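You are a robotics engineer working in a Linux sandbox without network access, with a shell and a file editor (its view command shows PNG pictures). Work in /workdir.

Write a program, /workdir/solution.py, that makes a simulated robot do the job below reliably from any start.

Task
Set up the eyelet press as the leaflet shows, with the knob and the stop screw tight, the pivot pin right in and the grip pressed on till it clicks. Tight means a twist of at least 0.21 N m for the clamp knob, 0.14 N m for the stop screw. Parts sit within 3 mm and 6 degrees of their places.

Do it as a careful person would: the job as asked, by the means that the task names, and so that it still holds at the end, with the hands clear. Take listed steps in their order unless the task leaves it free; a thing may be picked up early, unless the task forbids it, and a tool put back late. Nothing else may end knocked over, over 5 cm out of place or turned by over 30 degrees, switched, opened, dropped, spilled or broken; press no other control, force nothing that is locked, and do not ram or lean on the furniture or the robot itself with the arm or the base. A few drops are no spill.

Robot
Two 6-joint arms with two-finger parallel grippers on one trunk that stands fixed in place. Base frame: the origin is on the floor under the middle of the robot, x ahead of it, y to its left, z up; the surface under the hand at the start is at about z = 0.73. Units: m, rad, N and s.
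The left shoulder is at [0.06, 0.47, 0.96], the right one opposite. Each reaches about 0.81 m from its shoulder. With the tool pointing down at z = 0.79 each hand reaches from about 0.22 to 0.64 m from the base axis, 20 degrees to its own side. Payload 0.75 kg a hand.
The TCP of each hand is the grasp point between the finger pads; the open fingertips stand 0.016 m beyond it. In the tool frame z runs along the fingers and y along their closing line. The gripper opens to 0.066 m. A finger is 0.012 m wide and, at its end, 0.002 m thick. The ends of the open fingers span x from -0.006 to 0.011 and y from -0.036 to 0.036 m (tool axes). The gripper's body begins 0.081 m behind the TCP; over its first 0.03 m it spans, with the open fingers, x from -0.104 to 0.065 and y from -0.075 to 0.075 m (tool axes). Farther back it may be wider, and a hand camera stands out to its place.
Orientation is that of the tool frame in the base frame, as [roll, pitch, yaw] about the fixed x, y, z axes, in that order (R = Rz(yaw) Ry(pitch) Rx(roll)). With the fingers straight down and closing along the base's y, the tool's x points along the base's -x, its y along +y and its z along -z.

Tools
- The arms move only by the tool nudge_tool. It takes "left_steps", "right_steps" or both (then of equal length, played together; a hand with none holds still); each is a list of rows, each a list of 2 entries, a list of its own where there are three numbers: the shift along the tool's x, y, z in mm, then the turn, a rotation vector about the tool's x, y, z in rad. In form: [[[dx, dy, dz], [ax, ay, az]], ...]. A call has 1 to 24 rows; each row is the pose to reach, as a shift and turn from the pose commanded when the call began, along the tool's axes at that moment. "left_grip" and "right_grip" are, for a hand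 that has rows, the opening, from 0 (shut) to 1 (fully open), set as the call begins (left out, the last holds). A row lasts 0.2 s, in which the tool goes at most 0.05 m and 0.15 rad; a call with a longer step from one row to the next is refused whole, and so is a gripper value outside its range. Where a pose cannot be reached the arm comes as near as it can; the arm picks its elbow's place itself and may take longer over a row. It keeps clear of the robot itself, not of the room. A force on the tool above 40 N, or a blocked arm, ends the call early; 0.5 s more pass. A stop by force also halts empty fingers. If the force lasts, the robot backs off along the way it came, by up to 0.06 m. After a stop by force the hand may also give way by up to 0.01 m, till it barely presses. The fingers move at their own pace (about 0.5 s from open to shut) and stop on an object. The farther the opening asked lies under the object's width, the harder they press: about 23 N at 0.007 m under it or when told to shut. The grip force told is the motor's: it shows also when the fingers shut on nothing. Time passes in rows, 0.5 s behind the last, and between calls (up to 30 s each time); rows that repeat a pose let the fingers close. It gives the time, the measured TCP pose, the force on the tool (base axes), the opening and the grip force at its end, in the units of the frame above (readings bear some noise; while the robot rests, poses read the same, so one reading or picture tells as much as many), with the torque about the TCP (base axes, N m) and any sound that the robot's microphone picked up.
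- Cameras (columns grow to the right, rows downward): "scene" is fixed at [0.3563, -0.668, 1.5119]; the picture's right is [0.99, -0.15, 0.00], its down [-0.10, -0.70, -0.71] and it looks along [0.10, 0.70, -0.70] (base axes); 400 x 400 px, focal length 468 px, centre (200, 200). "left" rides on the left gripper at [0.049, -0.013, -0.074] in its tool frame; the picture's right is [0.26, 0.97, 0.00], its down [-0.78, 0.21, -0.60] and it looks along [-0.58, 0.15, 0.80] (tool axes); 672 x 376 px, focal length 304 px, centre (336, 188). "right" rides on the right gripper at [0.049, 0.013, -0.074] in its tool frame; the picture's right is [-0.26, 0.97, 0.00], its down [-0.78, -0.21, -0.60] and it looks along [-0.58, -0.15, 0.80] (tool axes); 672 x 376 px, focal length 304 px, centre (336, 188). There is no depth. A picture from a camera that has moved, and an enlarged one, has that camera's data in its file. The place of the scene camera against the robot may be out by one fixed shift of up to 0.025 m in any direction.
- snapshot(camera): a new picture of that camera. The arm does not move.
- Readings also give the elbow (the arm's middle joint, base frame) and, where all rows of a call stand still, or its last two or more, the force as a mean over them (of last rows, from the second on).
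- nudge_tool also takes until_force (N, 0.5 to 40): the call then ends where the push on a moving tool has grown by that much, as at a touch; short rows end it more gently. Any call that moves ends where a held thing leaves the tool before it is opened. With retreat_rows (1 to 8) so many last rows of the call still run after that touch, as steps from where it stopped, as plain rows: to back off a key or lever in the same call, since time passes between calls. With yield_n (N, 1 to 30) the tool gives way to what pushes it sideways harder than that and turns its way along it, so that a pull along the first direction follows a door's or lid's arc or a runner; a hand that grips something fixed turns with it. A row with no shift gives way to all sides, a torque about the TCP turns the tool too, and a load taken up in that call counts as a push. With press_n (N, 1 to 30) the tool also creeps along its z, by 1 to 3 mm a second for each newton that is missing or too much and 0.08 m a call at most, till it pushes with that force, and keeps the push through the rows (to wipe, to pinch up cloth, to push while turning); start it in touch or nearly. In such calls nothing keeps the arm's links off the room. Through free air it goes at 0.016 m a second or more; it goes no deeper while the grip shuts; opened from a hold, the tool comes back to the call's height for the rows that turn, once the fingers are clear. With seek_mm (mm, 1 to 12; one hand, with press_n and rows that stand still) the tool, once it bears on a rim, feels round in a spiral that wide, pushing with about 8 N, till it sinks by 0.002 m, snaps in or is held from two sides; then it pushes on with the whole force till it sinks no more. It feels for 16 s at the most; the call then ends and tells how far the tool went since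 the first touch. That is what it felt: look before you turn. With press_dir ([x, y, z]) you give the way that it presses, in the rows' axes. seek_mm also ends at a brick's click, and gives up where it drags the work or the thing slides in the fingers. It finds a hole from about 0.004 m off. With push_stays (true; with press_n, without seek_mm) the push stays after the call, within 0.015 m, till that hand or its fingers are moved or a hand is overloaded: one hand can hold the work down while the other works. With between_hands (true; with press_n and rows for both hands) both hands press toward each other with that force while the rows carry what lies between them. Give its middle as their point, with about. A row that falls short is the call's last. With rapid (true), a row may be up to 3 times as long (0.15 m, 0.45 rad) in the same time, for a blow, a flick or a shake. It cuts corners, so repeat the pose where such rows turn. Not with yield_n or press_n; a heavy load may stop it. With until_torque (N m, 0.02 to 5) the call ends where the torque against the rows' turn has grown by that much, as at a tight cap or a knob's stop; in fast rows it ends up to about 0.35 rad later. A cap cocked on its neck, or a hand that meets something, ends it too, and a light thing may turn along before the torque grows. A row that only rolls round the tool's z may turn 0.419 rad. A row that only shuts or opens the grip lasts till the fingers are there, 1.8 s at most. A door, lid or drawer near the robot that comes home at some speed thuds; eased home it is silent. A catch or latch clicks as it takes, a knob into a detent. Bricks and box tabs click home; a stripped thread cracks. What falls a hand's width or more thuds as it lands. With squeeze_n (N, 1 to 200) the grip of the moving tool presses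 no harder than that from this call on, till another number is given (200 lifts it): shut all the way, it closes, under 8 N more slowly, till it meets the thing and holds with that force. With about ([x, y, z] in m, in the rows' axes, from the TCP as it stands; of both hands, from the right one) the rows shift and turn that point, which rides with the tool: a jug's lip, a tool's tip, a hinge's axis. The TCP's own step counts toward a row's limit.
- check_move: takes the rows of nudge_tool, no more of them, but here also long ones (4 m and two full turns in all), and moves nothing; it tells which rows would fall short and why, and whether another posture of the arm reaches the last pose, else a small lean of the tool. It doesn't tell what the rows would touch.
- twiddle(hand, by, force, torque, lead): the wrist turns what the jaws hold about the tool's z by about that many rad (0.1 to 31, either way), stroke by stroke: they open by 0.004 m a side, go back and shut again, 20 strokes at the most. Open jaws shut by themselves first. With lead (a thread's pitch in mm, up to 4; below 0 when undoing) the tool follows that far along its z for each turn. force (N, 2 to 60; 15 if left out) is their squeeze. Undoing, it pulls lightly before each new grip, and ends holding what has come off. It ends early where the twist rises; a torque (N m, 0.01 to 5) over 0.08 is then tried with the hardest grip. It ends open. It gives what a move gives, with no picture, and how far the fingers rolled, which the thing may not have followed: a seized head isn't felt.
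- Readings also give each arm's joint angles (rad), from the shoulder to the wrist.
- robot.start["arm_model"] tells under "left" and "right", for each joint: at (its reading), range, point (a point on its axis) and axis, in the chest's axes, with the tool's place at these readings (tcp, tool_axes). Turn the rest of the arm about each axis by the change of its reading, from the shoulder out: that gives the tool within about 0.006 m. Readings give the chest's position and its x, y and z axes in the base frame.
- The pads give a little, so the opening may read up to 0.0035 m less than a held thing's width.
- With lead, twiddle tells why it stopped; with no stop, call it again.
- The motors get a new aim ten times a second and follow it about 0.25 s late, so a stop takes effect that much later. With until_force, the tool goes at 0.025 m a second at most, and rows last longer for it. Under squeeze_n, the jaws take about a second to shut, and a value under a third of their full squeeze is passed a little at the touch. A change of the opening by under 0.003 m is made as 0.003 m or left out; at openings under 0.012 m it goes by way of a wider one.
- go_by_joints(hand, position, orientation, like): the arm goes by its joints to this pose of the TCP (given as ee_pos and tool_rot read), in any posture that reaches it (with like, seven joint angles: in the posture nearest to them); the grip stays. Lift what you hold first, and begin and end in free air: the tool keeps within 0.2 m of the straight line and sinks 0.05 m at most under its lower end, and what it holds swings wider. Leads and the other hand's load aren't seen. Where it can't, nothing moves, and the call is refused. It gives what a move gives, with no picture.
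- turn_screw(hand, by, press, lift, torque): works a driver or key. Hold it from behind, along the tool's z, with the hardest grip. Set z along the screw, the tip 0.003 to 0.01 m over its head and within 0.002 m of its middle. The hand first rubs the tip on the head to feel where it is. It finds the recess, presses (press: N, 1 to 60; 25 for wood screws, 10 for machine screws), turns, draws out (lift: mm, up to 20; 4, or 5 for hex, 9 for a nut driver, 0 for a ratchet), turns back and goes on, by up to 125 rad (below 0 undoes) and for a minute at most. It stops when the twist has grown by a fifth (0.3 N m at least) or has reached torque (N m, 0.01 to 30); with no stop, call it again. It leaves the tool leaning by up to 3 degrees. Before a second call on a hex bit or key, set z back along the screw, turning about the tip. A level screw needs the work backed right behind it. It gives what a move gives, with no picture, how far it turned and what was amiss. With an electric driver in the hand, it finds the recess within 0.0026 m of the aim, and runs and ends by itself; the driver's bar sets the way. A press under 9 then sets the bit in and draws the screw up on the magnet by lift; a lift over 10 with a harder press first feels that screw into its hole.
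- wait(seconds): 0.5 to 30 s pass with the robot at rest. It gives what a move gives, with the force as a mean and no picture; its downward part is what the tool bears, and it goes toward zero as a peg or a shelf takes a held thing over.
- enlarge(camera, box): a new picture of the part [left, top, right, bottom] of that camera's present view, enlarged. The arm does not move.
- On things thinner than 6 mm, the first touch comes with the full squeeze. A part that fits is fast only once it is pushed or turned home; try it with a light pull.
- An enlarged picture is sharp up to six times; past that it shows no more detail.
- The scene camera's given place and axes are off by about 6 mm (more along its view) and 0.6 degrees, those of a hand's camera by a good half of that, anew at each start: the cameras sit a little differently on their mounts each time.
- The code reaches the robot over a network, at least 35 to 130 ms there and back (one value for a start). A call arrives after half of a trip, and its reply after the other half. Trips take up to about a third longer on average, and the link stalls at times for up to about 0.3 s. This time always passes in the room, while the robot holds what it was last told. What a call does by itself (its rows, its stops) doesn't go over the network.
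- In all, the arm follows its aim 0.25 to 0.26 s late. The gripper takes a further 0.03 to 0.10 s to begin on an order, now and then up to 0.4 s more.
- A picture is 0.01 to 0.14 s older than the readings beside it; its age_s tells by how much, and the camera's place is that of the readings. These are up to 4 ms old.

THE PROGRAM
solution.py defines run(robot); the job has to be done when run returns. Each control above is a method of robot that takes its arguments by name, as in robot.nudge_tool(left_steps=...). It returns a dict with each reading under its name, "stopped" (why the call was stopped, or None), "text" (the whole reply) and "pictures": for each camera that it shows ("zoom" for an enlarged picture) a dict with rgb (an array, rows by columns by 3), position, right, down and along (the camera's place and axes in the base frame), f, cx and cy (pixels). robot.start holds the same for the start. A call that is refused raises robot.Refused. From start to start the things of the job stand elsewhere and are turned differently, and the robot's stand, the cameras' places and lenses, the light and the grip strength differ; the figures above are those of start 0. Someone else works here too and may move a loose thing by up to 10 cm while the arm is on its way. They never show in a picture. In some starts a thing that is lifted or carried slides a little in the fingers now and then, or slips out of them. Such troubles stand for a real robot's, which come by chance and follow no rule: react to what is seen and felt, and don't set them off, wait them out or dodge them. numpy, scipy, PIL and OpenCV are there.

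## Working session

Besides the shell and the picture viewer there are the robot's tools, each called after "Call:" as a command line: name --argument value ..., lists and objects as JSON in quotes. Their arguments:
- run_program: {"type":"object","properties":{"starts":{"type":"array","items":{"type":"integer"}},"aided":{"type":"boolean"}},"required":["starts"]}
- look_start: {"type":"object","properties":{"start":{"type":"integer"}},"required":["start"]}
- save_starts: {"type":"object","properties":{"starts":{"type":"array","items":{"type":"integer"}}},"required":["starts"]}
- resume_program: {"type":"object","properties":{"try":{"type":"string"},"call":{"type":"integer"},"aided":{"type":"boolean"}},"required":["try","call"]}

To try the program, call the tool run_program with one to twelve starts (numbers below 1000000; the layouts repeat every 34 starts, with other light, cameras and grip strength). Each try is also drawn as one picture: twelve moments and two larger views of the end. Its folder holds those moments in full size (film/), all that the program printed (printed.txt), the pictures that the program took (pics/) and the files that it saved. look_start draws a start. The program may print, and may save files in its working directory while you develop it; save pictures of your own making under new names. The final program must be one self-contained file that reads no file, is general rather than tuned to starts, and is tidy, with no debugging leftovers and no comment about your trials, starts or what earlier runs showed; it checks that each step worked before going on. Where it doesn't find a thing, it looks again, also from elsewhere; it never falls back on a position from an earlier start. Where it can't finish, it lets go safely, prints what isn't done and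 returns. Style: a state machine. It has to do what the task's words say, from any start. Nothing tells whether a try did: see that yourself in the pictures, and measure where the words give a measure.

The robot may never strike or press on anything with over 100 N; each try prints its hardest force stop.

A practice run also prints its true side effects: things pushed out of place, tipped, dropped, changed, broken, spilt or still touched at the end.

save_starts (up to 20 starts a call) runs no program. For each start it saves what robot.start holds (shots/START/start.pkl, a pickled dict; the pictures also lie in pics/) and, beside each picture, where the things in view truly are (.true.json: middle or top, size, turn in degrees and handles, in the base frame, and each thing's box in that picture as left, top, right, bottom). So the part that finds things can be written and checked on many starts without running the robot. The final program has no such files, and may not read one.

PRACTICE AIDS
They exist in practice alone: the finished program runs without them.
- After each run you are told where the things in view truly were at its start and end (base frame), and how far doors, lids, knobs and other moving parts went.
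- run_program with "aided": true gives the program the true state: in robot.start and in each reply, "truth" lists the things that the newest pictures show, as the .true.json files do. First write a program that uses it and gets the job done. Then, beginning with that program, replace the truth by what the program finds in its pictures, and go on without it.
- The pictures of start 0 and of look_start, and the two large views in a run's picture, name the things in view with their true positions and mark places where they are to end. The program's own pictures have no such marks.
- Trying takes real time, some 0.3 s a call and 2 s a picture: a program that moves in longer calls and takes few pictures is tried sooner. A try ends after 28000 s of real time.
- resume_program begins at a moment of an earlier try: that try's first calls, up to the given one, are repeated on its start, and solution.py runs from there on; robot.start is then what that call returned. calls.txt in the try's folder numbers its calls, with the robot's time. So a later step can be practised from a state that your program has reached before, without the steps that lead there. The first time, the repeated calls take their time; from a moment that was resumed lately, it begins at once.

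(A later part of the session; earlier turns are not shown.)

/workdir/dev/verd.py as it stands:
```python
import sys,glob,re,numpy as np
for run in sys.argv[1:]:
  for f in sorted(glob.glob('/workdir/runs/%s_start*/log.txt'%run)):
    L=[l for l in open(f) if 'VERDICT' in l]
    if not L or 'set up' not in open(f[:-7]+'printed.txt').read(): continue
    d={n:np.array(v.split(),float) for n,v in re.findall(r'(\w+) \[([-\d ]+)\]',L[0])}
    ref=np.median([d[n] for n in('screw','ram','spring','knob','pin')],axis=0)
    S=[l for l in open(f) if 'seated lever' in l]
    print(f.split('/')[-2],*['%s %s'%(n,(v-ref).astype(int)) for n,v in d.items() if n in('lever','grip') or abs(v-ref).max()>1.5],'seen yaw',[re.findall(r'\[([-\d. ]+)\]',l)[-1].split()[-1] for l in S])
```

Call:
run_program --starts '[205,210,212,215,217,218,220,221,222,223,250,240]' --aided true

```text
start 205: the program ran to its end; ended at 2000 s after 729 calls; force stops 1, the hardest at 40 N; side effects: none; picture: runs/063_start205/film.png
truly, at the start (base frame, m): die shoe middle [0.272, 0.179, 0.735], turned -92.0 degrees; eyelet die middle [0.334, 0.28, 0.742], turned 22.0 degrees; return spring middle [0.369, 0.029, 0.743], turned 145.0 degrees; press ram middle [0.371, 0.401, 0.797], turned -82.0 degrees; press lever middle [0.553, -0.067, 0.762], turned -172.0 degrees; pivot pin middle [0.461, -0.077, 0.755], turned -47.0 degrees; clamp knob middle [0.439, 0.298, 0.744], turned -92.0 degrees; stop screw middle [0.398, 0.261, 0.741], turned -12.0 degrees; lever grip middle [0.535, -0.151, 0.759], turned -47.0 degrees; tooling rack middle [0.313, 0.364, 0.752], turned -82.0 degrees; lever rest middle [0.527, -0.098, 0.742], turned -47.0 degrees
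truly, at the end (base frame, m): die shoe middle [0.423, 0.096, 0.749], turned -77.0 degrees; eyelet die middle [0.455, 0.104, 0.756], turned -31.0 degrees; press ram middle [0.455, 0.104, 0.831], turned -152.0 degrees; press lever middle [0.464, 0.066, 0.894], turned 97.0 degrees; pivot pin middle [0.435, 0.144, 0.894], turned -76.0 degrees; clamp knob middle [0.397, 0.09, 0.755], turned -172.0 degrees; stop screw middle [0.464, 0.067, 0.858], turned -150.0 degrees; lever grip middle [0.485, -0.02, 0.893], turned 16.0 degrees; tooling rack middle [0.313, 0.364, 0.752], turned -81.0 degrees
The press is set up.

start 210: the program ran to its end; ended at 2392 s after 842 calls; force stops 1, the hardest at 40 N; side effects: none; picture: runs/063_start210/film.png
truly, at the start (base frame, m): die shoe middle [0.403, -0.024, 0.735], turned 147.0 degrees; eyelet die middle [0.435, -0.024, 0.742], turned -4.0 degrees; return spring middle [0.39, 0.187, 0.755], turned -123.0 degrees; press ram middle [0.479, 0.264, 0.797], turned -82.0 degrees; press lever middle [0.578, -0.32, 0.762], turned 125.0 degrees; pivot pin middle [0.528, -0.242, 0.755], turned -110.0 degrees; clamp knob middle [0.632, 0.183, 0.744], turned -84.0 degrees; stop screw middle [0.579, 0.05, 0.741], turned 91.0 degrees; lever grip middle [0.495, -0.342, 0.759], turned -111.0 degrees; tooling rack middle [0.422, 0.229, 0.752], turned -82.0 degrees
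truly, at the end (base frame, m): die shoe middle [0.486, -0.075, 0.749], turned -94.0 degrees; eyelet die middle [0.518, -0.077, 0.756], turned -116.0 degrees; return spring middle [0.518, -0.077, 0.863], turned -98.0 degrees; press ram middle [0.518, -0.077, 0.831], turned -34.0 degrees; press lever middle [0.515, -0.117, 0.894], turned 87.0 degrees; pivot pin middle [0.512, -0.033, 0.894], turned -94.0 degrees; clamp knob middle [0.458, -0.073, 0.755], turned 131.0 degrees; stop screw middle [0.515, -0.115, 0.858], turned -105.0 degrees; lever grip middle [0.508, -0.205, 0.892], turned -2.0 degrees; board cover middle [0.433, -0.653, 0.743], turned -4.0 degrees
Trouble while fitting the die: the die is not where it was
The press is set up.

start 212: the program ran to its end; ended at 2242 s after 827 calls; force stops 0; side effects: none; picture: runs/063_start212/film.png
truly, at the start (base frame, m): die shoe middle [0.341, -0.14, 0.735], turned 31.0 degrees; eyelet die middle [0.367, 0.142, 0.742], turned -7.0 degrees; return spring middle [0.271, 0.296, 0.743], turned -27.0 degrees; press ram middle [0.492, 0.338, 0.797], turned -90.0 degrees; press lever middle [0.62, -0.186, 0.762], turned 150.0 degrees; pivot pin middle [0.542, -0.137, 0.755], turned -85.0 degrees; clamp knob middle [0.466, 0.166, 0.744], turned 113.0 degrees; stop screw middle [0.417, 0.396, 0.746], turned 93.0 degrees; lever grip middle [0.555, -0.242, 0.759], turned -85.0 degrees; tooling rack middle [0.43, 0.311, 0.752], turned -90.0 degrees
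truly, at the end (base frame, m): die shoe middle [0.456, 0.017, 0.749], turned -83.0 degrees; eyelet die middle [0.488, 0.021, 0.756], turned -50.0 degrees; press ram middle [0.488, 0.021, 0.831], turned -132.0 degrees; press lever middle [0.493, -0.018, 0.894], turned 102.0 degrees; pivot pin middle [0.473, 0.064, 0.894], turned -83.0 degrees; clamp knob middle [0.429, 0.014, 0.755], turned -178.0 degrees; stop screw middle [0.493, -0.017, 0.858], turned -56.0 degrees; lever grip middle [0.505, -0.106, 0.893], turned 10.0 degrees; board cover middle [0.515, -0.56, 0.743], turned 7.0 degrees
Trouble while fitting the lever: the lever lies otherwise than was thought
The press is set up.

start 215: the program ran to its end; ended at 1852 s after 666 calls; force stops 1, the hardest at 40 N; side effects: none; picture: runs/063_start215/film.png
truly, at the start (base frame, m): die shoe middle [0.54, 0.193, 0.735], turned -179.0 degrees; eyelet die middle [0.374, 0.316, 0.754], turned 103.0 degrees; return spring middle [0.245, 0.222, 0.743], turned -47.0 degrees; press ram middle [0.345, 0.386, 0.797], turned -73.0 degrees; press lever middle [0.454, -0.065, 0.762], turned 149.0 degrees; pivot pin middle [0.378, -0.014, 0.755], turned -86.0 degrees; clamp knob middle [0.533, 0.328, 0.744], turned -93.0 degrees; stop screw middle [0.393, 0.234, 0.741], turned -29.0 degrees; lever grip middle [0.388, -0.119, 0.759], turned -87.0 degrees; lever rest middle [0.415, -0.072, 0.742], turned -86.0 degrees; tooling rack middle [0.293, 0.342, 0.752], turned -73.0 degrees; eyelet press leaflet middle [0.713, 0.087, 0.863], turned -79.0 degrees
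truly, at the end (base frame, m): die shoe middle [0.416, 0.092, 0.749], turned -81.0 degrees; eyelet die middle [0.448, 0.097, 0.756], turned -37.0 degrees; return spring middle [0.449, 0.097, 0.863], turned 49.0 degrees; press ram middle [0.449, 0.097, 0.831], turned -130.0 degrees; press lever middle [0.455, 0.058, 0.894], turned 104.0 degrees; pivot pin middle [0.432, 0.139, 0.894], turned -80.0 degrees; clamp knob middle [0.389, 0.087, 0.755], turned -163.0 degrees; stop screw middle [0.455, 0.06, 0.858], turned -165.0 degrees; lever grip middle [0.471, -0.029, 0.893], turned 13.0 degrees; tooling rack middle [0.293, 0.342, 0.752], turned -74.0 degrees; board cover middle [0.501, -0.482, 0.743], turned 10.0 degrees
The press is set up.

start 217: the program ran to its end; ended at 2319 s after 814 calls; force stops 0; side effects: none; picture: runs/063_start217/film.png
truly, at the start (base frame, m): die shoe middle [0.375, 0.177, 0.735], turned 56.0 degrees; eyelet die middle [0.334, 0.284, 0.742], turned -132.0 degrees; return spring middle [0.296, 0.148, 0.743], turned -63.0 degrees; press ram middle [0.486, 0.452, 0.797], turned -93.0 degrees; press lever middle [0.474, -0.103, 0.762], turned 150.0 degrees; pivot pin middle [0.396, -0.054, 0.755], turned -85.0 degrees; clamp knob middle [0.476, 0.268, 0.744], turned 6.0 degrees; stop screw middle [0.442, 0.31, 0.741], turned 103.0 degrees; lever grip middle [0.408, -0.158, 0.759], turned -85.0 degrees; lever rest middle [0.435, -0.111, 0.742], turned -85.0 degrees; tooling rack middle [0.423, 0.428, 0.752], turned -93.0 degrees; eyelet press leaflet middle [0.68, 0.094, 0.863], turned -90.0 degrees
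truly, at the end (base frame, m): die shoe middle [0.459, 0.111, 0.749], turned -84.0 degrees; eyelet die middle [0.492, 0.114, 0.756], turned 103.0 degrees; return spring middle [0.492, 0.114, 0.863], turned -59.0 degrees; press ram middle [0.492, 0.114, 0.831], turned -177.0 degrees; press lever middle [0.496, 0.075, 0.894], turned 94.0 degrees; pivot pin middle [0.478, 0.157, 0.894], turned -84.0 degrees; clamp knob middle [0.432, 0.108, 0.755], turned -174.0 degrees; stop screw middle [0.496, 0.076, 0.858], turned -149.0 degrees; lever grip middle [0.505, -0.013, 0.893], turned 7.0 degrees; tooling rack middle [0.422, 0.428, 0.752], turned -93.0 degrees; board cover middle [0.507, -0.467, 0.743], turned 6.0 degrees
Trouble while fitting the die: the die is not where it was
Trouble while fitting the lever: the right arm cannot follow a line
The press is set up.

start 218: the program ran to its end; ended at 2111 s after 780 calls; force stops 0; side effects: none; picture: runs/063_start218/film.png
truly, at the start (base frame, m): die shoe middle [0.557, 0.176, 0.735], turned -2.0 degrees; eyelet die middle [0.269, 0.252, 0.754], turned 91.0 degrees; return spring middle [0.512, 0.153, 0.743], turned -41.0 degrees; press ram middle [0.403, 0.318, 0.797], turned -60.0 degrees; press lever middle [0.368, -0.252, 0.762], turned 130.0 degrees; pivot pin middle [0.311, -0.18, 0.755], turned -105.0 degrees; clamp knob middle [0.452, 0.097, 0.744], turned 5.0 degrees; stop screw middle [0.393, 0.134, 0.741], turned 58.0 degrees; lever grip middle [0.288, -0.282, 0.759], turned -105.0 degrees; tooling rack middle [0.363, 0.262, 0.752], turned -60.0 degrees; lever rest middle [0.328, -0.246, 0.742], turned -105.0 degrees; rewind button middle [0.35, 0.496, 0.747], turned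 -86.0 degrees
truly, at the end (base frame, m): die shoe middle [0.407, -0.046, 0.749], turned -87.0 degrees; eyelet die middle [0.44, -0.045, 0.756], turned -143.0 degrees; return spring middle [0.439, -0.044, 0.863], turned 4.0 degrees; press ram middle [0.44, -0.044, 0.831], turned -55.0 degrees; press lever middle [0.442, -0.083, 0.894], turned 89.0 degrees; pivot pin middle [0.427, -0.001, 0.894], turned -87.0 degrees; clamp knob middle [0.38, -0.048, 0.755], turned 142.0 degrees; stop screw middle [0.442, -0.082, 0.858], turned 179.0 degrees; lever grip middle [0.448, -0.172, 0.893], turned 6.0 degrees; small parts board middle [0.378, 0.523, 0.741], turned -86.0 degrees; brake ring middle [0.408, 0.5, 0.751], turned -86.0 degrees; board cover middle [0.432, -0.626, 0.743], turned 4.0 degrees; lower tape shell middle [0.299, 0.792, 0.74], turned -106.0 degrees
The press is set up.

start 220: the program ran to its end; ended at 2108 s after 769 calls; force stops 0; side effects: none; picture: runs/063_start220/film.png
truly, at the start (base frame, m): die shoe middle [0.262, 0.138, 0.735], turned -110.0 degrees; eyelet die middle [0.489, 0.12, 0.742], turned 151.0 degrees; return spring middle [0.279, 0.376, 0.74], turned 98.0 degrees; press ram middle [0.449, 0.462, 0.797], turned -81.0 degrees; press lever middle [0.509, -0.101, 0.762], turned 160.0 degrees; pivot pin middle [0.424, -0.067, 0.755], turned -75.0 degrees; clamp knob middle [0.484, 0.314, 0.744], turned 178.0 degrees; stop screw middle [0.366, 0.412, 0.753], turned -170.0 degrees; lever grip middle [0.454, -0.167, 0.759], turned -75.0 degrees; lever rest middle [0.472, -0.116, 0.742], turned -75.0 degrees; tooling rack middle [0.393, 0.424, 0.752], turned -81.0 degrees
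truly, at the end (base frame, m): die shoe middle [0.371, 0.103, 0.749], turned -84.0 degrees; eyelet die middle [0.404, 0.106, 0.756], turned -70.0 degrees; return spring middle [0.405, 0.106, 0.863], turned 160.0 degrees; press ram middle [0.404, 0.107, 0.831], turned -154.0 degrees; press lever middle [0.408, 0.067, 0.894], turned 102.0 degrees; pivot pin middle [0.39, 0.149, 0.894], turned -84.0 degrees; clamp knob middle [0.345, 0.1, 0.755], turned 171.0 degrees; stop screw middle [0.408, 0.069, 0.858], turned -150.0 degrees; lever grip middle [0.417, -0.021, 0.892], turned 9.0 degrees; rewind button middle [0.291, 0.643, 0.747], turned -84.0 degrees; brake ring middle [0.349, 0.649, 0.751], turned -84.0 degrees; small parts board middle [0.318, 0.671, 0.741], turned -84.0 degrees; spring drum middle [0.343, 0.701, 0.746], turned -84.0 degrees; board cover middle [0.421, -0.475, 0.743], turned 6.0 degrees; tooling rack middle [0.392, 0.424, 0.752], turned -80.0 degrees
The press is set up.

start 221: the program ran to its end; ended at 1903 s after 649 calls; force stops 0; side effects: none; picture: runs/063_start221/film.png
truly, at the start (base frame, m): eyelet die middle [0.419, 0.479, 0.742], turned -79.0 degrees; return spring middle [0.24, 0.051, 0.743], turned -115.0 degrees; press ram middle [0.33, 0.451, 0.797], turned -72.0 degrees; press lever middle [0.452, -0.078, 0.762], turned 134.0 degrees; pivot pin middle [0.39, -0.009, 0.755], turned -101.0 degrees; clamp knob middle [0.426, 0.317, 0.744], turned 51.0 degrees; stop screw middle [0.291, 0.256, 0.741], turned 36.0 degrees; lever grip middle [0.374, -0.113, 0.759], turned -101.0 degrees; lever rest middle [0.411, -0.075, 0.742], turned -101.0 degrees; eyelet press leaflet middle [0.663, 0.163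, 0.863], turned -87.0 degrees; tooling rack middle [0.279, 0.405, 0.752], turned -72.0 degrees
truly, at the end (base frame, m): die shoe middle [0.348, 0.108, 0.749], turned -79.0 degrees; eyelet die middle [0.38, 0.114, 0.756], turned -132.0 degrees; press ram middle [0.38, 0.115, 0.831], turned -141.0 degrees; press lever middle [0.388, 0.076, 0.894], turned 94.0 degrees; pivot pin middle [0.362, 0.156, 0.894], turned -79.0 degrees; clamp knob middle [0.321, 0.102, 0.755], turned -137.0 degrees; stop screw middle [0.388, 0.077, 0.858], turned -136.0 degrees; lever grip middle [0.405, -0.011, 0.893], turned 15.0 degrees; brake ring middle [0.273, 0.649, 0.751], turned -78.0 degrees; rewind button middle [0.216, 0.637, 0.747], turned -78.0 degrees; small parts board middle [0.241, 0.668, 0.741], turned -78.0 degrees; spring drum middle [0.262, 0.701, 0.746], turned -78.0 degrees; tooling rack middle [0.279, 0.405, 0.752], turned -72.0 degrees; board cover middle [0.453, -0.463, 0.743], turned 12.0 degrees
The press is set up.

start 222: the program ran to its end; ended at 2146 s after 794 calls; force stops 1, the hardest at 40 N; side effects: none; picture: runs/063_start222/film.png
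truly, at the start (base frame, m): die shoe middle [0.298, 0.113, 0.735], turned -150.0 degrees; eyelet die middle [0.566, 0.295, 0.742], turned -76.0 degrees; return spring middle [0.307, 0.372, 0.743], turned 60.0 degrees; press ram middle [0.499, 0.352, 0.797], turned -92.0 degrees; press lever middle [0.391, -0.096, 0.762], turned 170.0 degrees; pivot pin middle [0.301, -0.076, 0.755], turned -66.0 degrees; clamp knob middle [0.457, 0.246, 0.744], turned -54.0 degrees; stop screw middle [0.4, 0.209, 0.741], turned 77.0 degrees; lever grip middle [0.347, -0.17, 0.759], turned -66.0 degrees; tooling rack middle [0.436, 0.327, 0.752], turned -92.0 degrees; lever rest middle [0.356, -0.117, 0.742], turned -66.0 degrees; eyelet press leaflet middle [0.651, -0.032, 0.863], turned -82.0 degrees; rewind button middle [0.399, 0.579, 0.747], turned -91.0 degrees
truly, at the end (base frame, m): die shoe middle [0.412, 0.033, 0.749], turned -91.0 degrees; eyelet die middle [0.445, 0.033, 0.756], turned -107.0 degrees; return spring middle [0.445, 0.033, 0.863], turned 157.0 degrees; press ram middle [0.445, 0.033, 0.831], turned -108.0 degrees; press lever middle [0.444, -0.007, 0.894], turned 85.0 degrees; pivot pin middle [0.437, 0.077, 0.894], turned -91.0 degrees; clamp knob middle [0.385, 0.034, 0.755], turned 117.0 degrees; stop screw middle [0.444, -0.005, 0.858], turned 175.0 degrees; lever grip middle [0.443, -0.095, 0.892], turned 2.0 degrees; board cover middle [0.39, -0.546, 0.743], turned -1.0 degrees; small parts board middle [0.429, 0.603, 0.741], turned -91.0 degrees
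Trouble while fitting the shoe: the shoe has slipped out
Trouble while fitting the spring: the spring has shifted in the fingers
Trouble while fitting the spring: the spring is not where it was
The press is set up.

start 223: the program ran to its end; ended at 2213 s after 803 calls; force stops 0; side effects: none; picture: runs/063_start223/film.png
truly, at the start (base frame, m): die shoe middle [0.505, -0.13, 0.735], turned -143.0 degrees; eyelet die middle [0.523, -0.198, 0.742], turned 89.0 degrees; return spring middle [0.236, 0.123, 0.743], turned 154.0 degrees; press ram middle [0.454, 0.077, 0.797], turned -119.0 degrees; press lever middle [0.492, -0.345, 0.762], turned -177.0 degrees; pivot pin middle [0.4, -0.346, 0.755], turned -52.0 degrees; clamp knob middle [0.456, -0.025, 0.744], turned -171.0 degrees; stop screw middle [0.408, -0.012, 0.741], turned 87.0 degrees; lever grip middle [0.467, -0.427, 0.759], turned -52.0 degrees; tooling rack middle [0.386, 0.083, 0.752], turned -119.0 degrees; lever rest middle [0.463, -0.373, 0.742], turned -52.0 degrees; rewind button middle [0.293, 0.355, 0.747], turned -84.0 degrees
truly, at the end (base frame, m): die shoe middle [0.376, -0.184, 0.749], turned -83.0 degrees; eyelet die middle [0.409, -0.18, 0.756], turned 118.0 degrees; return spring middle [0.41, -0.18, 0.863], turned 111.0 degrees; press ram middle [0.41, -0.18, 0.831], turned -38.0 degrees; press lever middle [0.414, -0.22, 0.894], turned 94.0 degrees; pivot pin middle [0.395, -0.138, 0.894], turned -83.0 degrees; clamp knob middle [0.35, -0.187, 0.755], turned 122.0 degrees; stop screw middle [0.414, -0.218, 0.858], turned -135.0 degrees; lever grip middle [0.424, -0.308, 0.892], turned 10.0 degrees; sewing tape leaflet middle [0.553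, 0.581, 0.863], turned -84.0 degrees; small parts board middle [0.32, 0.383, 0.741], turned -84.0 degrees; brake ring middle [0.351, 0.361, 0.751], turned -84.0 degrees; board cover middle [0.43, -0.762, 0.743], turned 6.0 degrees; lever rest middle [0.463, -0.373, 0.742], turned -52.0 degrees
The press is set up.

start 250: the program ran to its end; ended at 2186 s after 814 calls; force stops 1, the hardest at 40 N; side effects: none; picture: runs/063_start250/film.png
truly, at the start (base frame, m): die shoe middle [0.366, 0.25, 0.735], turned 102.0 degrees; eyelet die middle [0.637, 0.032, 0.742], turned -174.0 degrees; return spring middle [0.55, 0.238, 0.743], turned -116.0 degrees; press ram middle [0.441, 0.131, 0.797], turned -42.0 degrees; press lever middle [0.644, -0.336, 0.762], turned 134.0 degrees; pivot pin middle [0.583, -0.267, 0.755], turned -101.0 degrees; clamp knob middle [0.615, 0.076, 0.744], turned -67.0 degrees; stop screw middle [0.437, 0.073, 0.753], turned -68.0 degrees; lever grip middle [0.566, -0.371, 0.759], turned -102.0 degrees; tooling rack middle [0.421, 0.066, 0.752], turned -42.0 degrees
truly, at the end (base frame, m): die shoe middle [0.498, -0.133, 0.749], turned -78.0 degrees; return spring middle [0.53, -0.126, 0.863], turned -112.0 degrees; press ram middle [0.531, -0.126, 0.831], turned -10.0 degrees; press lever middle [0.539, -0.165, 0.894], turned 100.0 degrees; pivot pin middle [0.513, -0.085, 0.894], turned -79.0 degrees; clamp knob middle [0.472, -0.138, 0.755], turned 25.0 degrees; stop screw middle [0.538, -0.163, 0.858], turned -86.0 degrees; lever grip middle [0.556, -0.251, 0.892], turned 14.0 degrees; small parts board middle [0.395, 0.428, 0.741], turned -79.0 degrees; brake ring middle [0.428, 0.409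, 0.751], turned -79.0 degrees; sewing tape leaflet middle [0.611, 0.644, 0.863], turned -79.0 degrees
Trouble while fitting the knob: the knob is not where it was
The press is set up.

start 240: the program ran to its end; ended at 2360 s after 871 calls; force stops 0; side effects: none; picture: runs/063_start240/film.png
truly, at the start (base frame, m): die shoe middle [0.395, 0.303, 0.735], turned 63.0 degrees; eyelet die middle [0.383, -0.019, 0.742], turned -58.0 degrees; return spring middle [0.363, 0.175, 0.743], turned -22.0 degrees; press ram middle [0.552, 0.246, 0.797], turned -79.0 degrees; press lever middle [0.532, -0.195, 0.762], turned 171.0 degrees; pivot pin middle [0.441, -0.177, 0.755], turned -64.0 degrees; clamp knob middle [0.624, 0.227, 0.744], turned 103.0 degrees; stop screw middle [0.509, 0.218, 0.753], turned -23.0 degrees; lever grip middle [0.49, -0.27, 0.759], turned -65.0 degrees; lever rest middle [0.497, -0.216, 0.742], turned -64.0 degrees; tooling rack middle [0.496, 0.207, 0.752], turned -79.0 degrees
truly, at the end (base frame, m): die shoe middle [0.553, -0.042, 0.749], turned -78.0 degrees; eyelet die middle [0.586, -0.035, 0.756], turned -133.0 degrees; return spring middle [0.586, -0.036, 0.863], turned -16.0 degrees; press ram middle [0.585, -0.036, 0.831], turned -68.0 degrees; press lever middle [0.593, -0.074, 0.894], turned -77.0 degrees; pivot pin middle [0.567, 0.006, 0.894], turned -79.0 degrees; clamp knob middle [0.526, -0.047, 0.755], turned 138.0 degrees; stop screw middle [0.592, -0.073, 0.858], turned -104.0 degrees; lever grip middle [0.611, -0.161, 0.893], turned 12.0 degrees; small parts board middle [0.45, 0.519, 0.741], turned -79.0 degrees; brake ring middle [0.482, 0.5, 0.751], turned -79.0 degrees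; lower tape shell middle [0.337, 0.775, 0.74], turned -99.0 degrees
Trouble while fitting the lever: there is no way to handle the pin
The press is set up.
```

```bash
cd /workdir; python dev/verd.py 063 | cut -c1-130; python dev/drops.py | head -1; for s in 205 210 215 222 250; do echo == $s; grep -B4 -A3 "STOPPED.*force on" runs/063_start$s/log.txt | grep -v "TEXT\|record" | sed "s/  */ /g" | cut -c1-190; done; for d in runs/063_*; do echo -n "$(grep -c '] centre' $d/log.txt) "; done
```

```text
063_start205 lever [0 0 0] grip [ 1  0 -1] seen yaw ['0.65', '-3.15', '0.13', '-1.99', '0.19']
063_start210 lever [ 0 -1  0] grip [ 0  0 -2] seen yaw ['-0.57', '-0.76', '1.87', '-0.17', '-2.49']
063_start212 lever [ 0 -1  0] grip [ 0 -1 -1] seen yaw ['-1.39', '2.28', '-1.89', '-1.74']
063_start215 lever [ 0 -1  0] pin [-2  0  0] grip [ 3  0 -1] seen yaw ['-0.41', '-1.88', '-0.21', '-0.11']
063_start217 lever [0 0 0] grip [ 1  0 -1] seen yaw ['-0.26', '-1.44', '1.89', '-1.72', '-2.12']
063_start218 lever [0 0 0] grip [ 0  0 -1] seen yaw ['1.02', '1.93', '-2.15', '1.73']
063_start220 lever [ 0 -1  0] grip [ 0 -1 -2] seen yaw ['0.55', '-1.61', '-0.15', '1.68', '1.71']
063_start221 lever [0 0 0] grip [-1  0 -1] seen yaw ['0.1', '1.79', '-2.29', '1.78']
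063_start222 lever [-1 -1  0] grip [-1  0 -2] seen yaw ['-0.09', '-0.95', '1.41', '2.22', '-1.85', '0.13']
063_start223 lever [ 0 -1  0] grip [ 0 -1 -2] seen yaw ['1.51', '0.9', '-2.82', '-0.24', '-2.07', '-0.09']
063_start240 lever [0 0 0] grip [ 1  0 -1] seen yaw ['1.44', '0.03', '-0.03', '1.97']
063_start250 lever [ 0 -2  0] grip [ 0 -1 -2] seen yaw ['-0.21', '-1.51', '0.05', '0.3', '0.44']
96 8
== 205
[305] stroke 1.14 28 28 26.6 -0.00931 -0.01 [9.2, -12.0, -10.6]
[309] stroke 0.85 28 28 26.3 0.0715 0.06 [10.1, -13.7, -11.8]
[313] stroke 0.558 28 28 26.3 0.0844 0.07 [12.6, -16.2, -12.1]
[317] stroke 0.267 28 28 26.3 0.563 0.56 [5.8, -9.6, -4.9]
[320] STOPPED nudge_tool stopped in row 21 (left hand): the force on the tool passed its limit at 40 N (the readings are from after the stop); the commanded pose is now the measured one
[322] stroke 0 17 28 23.5 0.0461 0.13 [4.6, -6.2, -1.2]
[324] STATE checking knob
[328] press left 0.792 693 [ 0.04 -0.19 -0.09]
== 210
[816] TRUE pin [-13.73 44.05 163.48] yaw -94 tilt 90 
[816] STATE pressing pin
[822] poke 2 [ 0.74 -1.04 1.7 ] [-12.79 -19.79 5.5 ]
[823] poke 5 [ 1.03 -0.69 1.31] [-20.58 -22.87 6.5 ]
[824] STOPPED nudge_tool stopped in row 4 (right hand): the force on the tool passed its limit at 40 N (the readings are from after the stop); the commanded pose is now the measured one
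[826] poke 9 [ 0.24 -0.31 1.1 ] [ -3.87 -11.51 0.2 ]
[828] STATE checking pin
[832] press right 0.684 530 [0.37 0.34 0.06]
== 215
[613] step 16.5 0 17.2 [-0.13 -0. 0.05]
[614] step 0 4 0.502 [ 0.67 -0.01 1.06]
[614] STATE releasing grip
[615] step 0 8 0.0693 [ 0.89 -0.01 0.87]
[616] STOPPED nudge_tool stopped in row 4 (right hand): the force on the tool passed its limit at 40 N (the readings are from after the stop); the commanded pose is now the measured one
[618] step 0 11 -0.057 [ 0.4 -0. 0.53]
[621] STATE choosing grip
== 222
[330] stroke 0.954 26 26 26.5 0.0892 0.06 [5.7, -11.5, -5.7]
[334] stroke 0.683 26 26 26.6 0.174 0.14 [7.5, -14.7, -6.8]
[338] stroke 0.413 26 26 26.5 0.141 0.12 [2.5, -6.9, -2.0]
[342] stroke 0.142 26 26 26.5 0.335 0.32 [6.3, -12.1, -8.2]
[345] STOPPED nudge_tool stopped in row 20 (left hand): the force on the tool passed its limit at 40 N (the readings are from after the stop); the commanded pose is now the measured one
[347] stroke 0 16 26 24.1 0.146 0.17 [2.3, -3.5, -4.1]
[349] STATE checking knob
[353] press left 0.728 763 [-0.19 0.21 -0.18]
== 250
[679] step 12.2 0 14.7 [-0. -0.82 -1.06]
[680] step 6 0 11.1 [-0. -0.64 -0.84]
[681] step 6 4 7.62 [-0. -0.49 -0.88]
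[681] STATE releasing pin
[682] STOPPED nudge_tool stopped in row 6 (left hand): the force on the tool passed its limit at 40 N (the readings are from after the stop); the commanded pose is now the measured one
[684] step 0 4 5.94 [-0. -0.6 -0.65]
[687] STATE choosing pin
[687] STATE checking pin
13 10 11 13 4 7 9 12 7 7 3 14 
```

```bash
cd /workdir && python dev/strip.py && wc -l solution.py && python -m pyflakes solution.py; grep -n "note(\|show(\|DEV\|open(" solution.py | head; awk 'length>140' solution.py | wc -l; cp solution.py dev/old/solution_064.py
```

```text
unused top: []
unused methods: []
unused attrs: []
3092 lines; long: []
3092 solution.py
0
python3.13: No module named pyflakes
```

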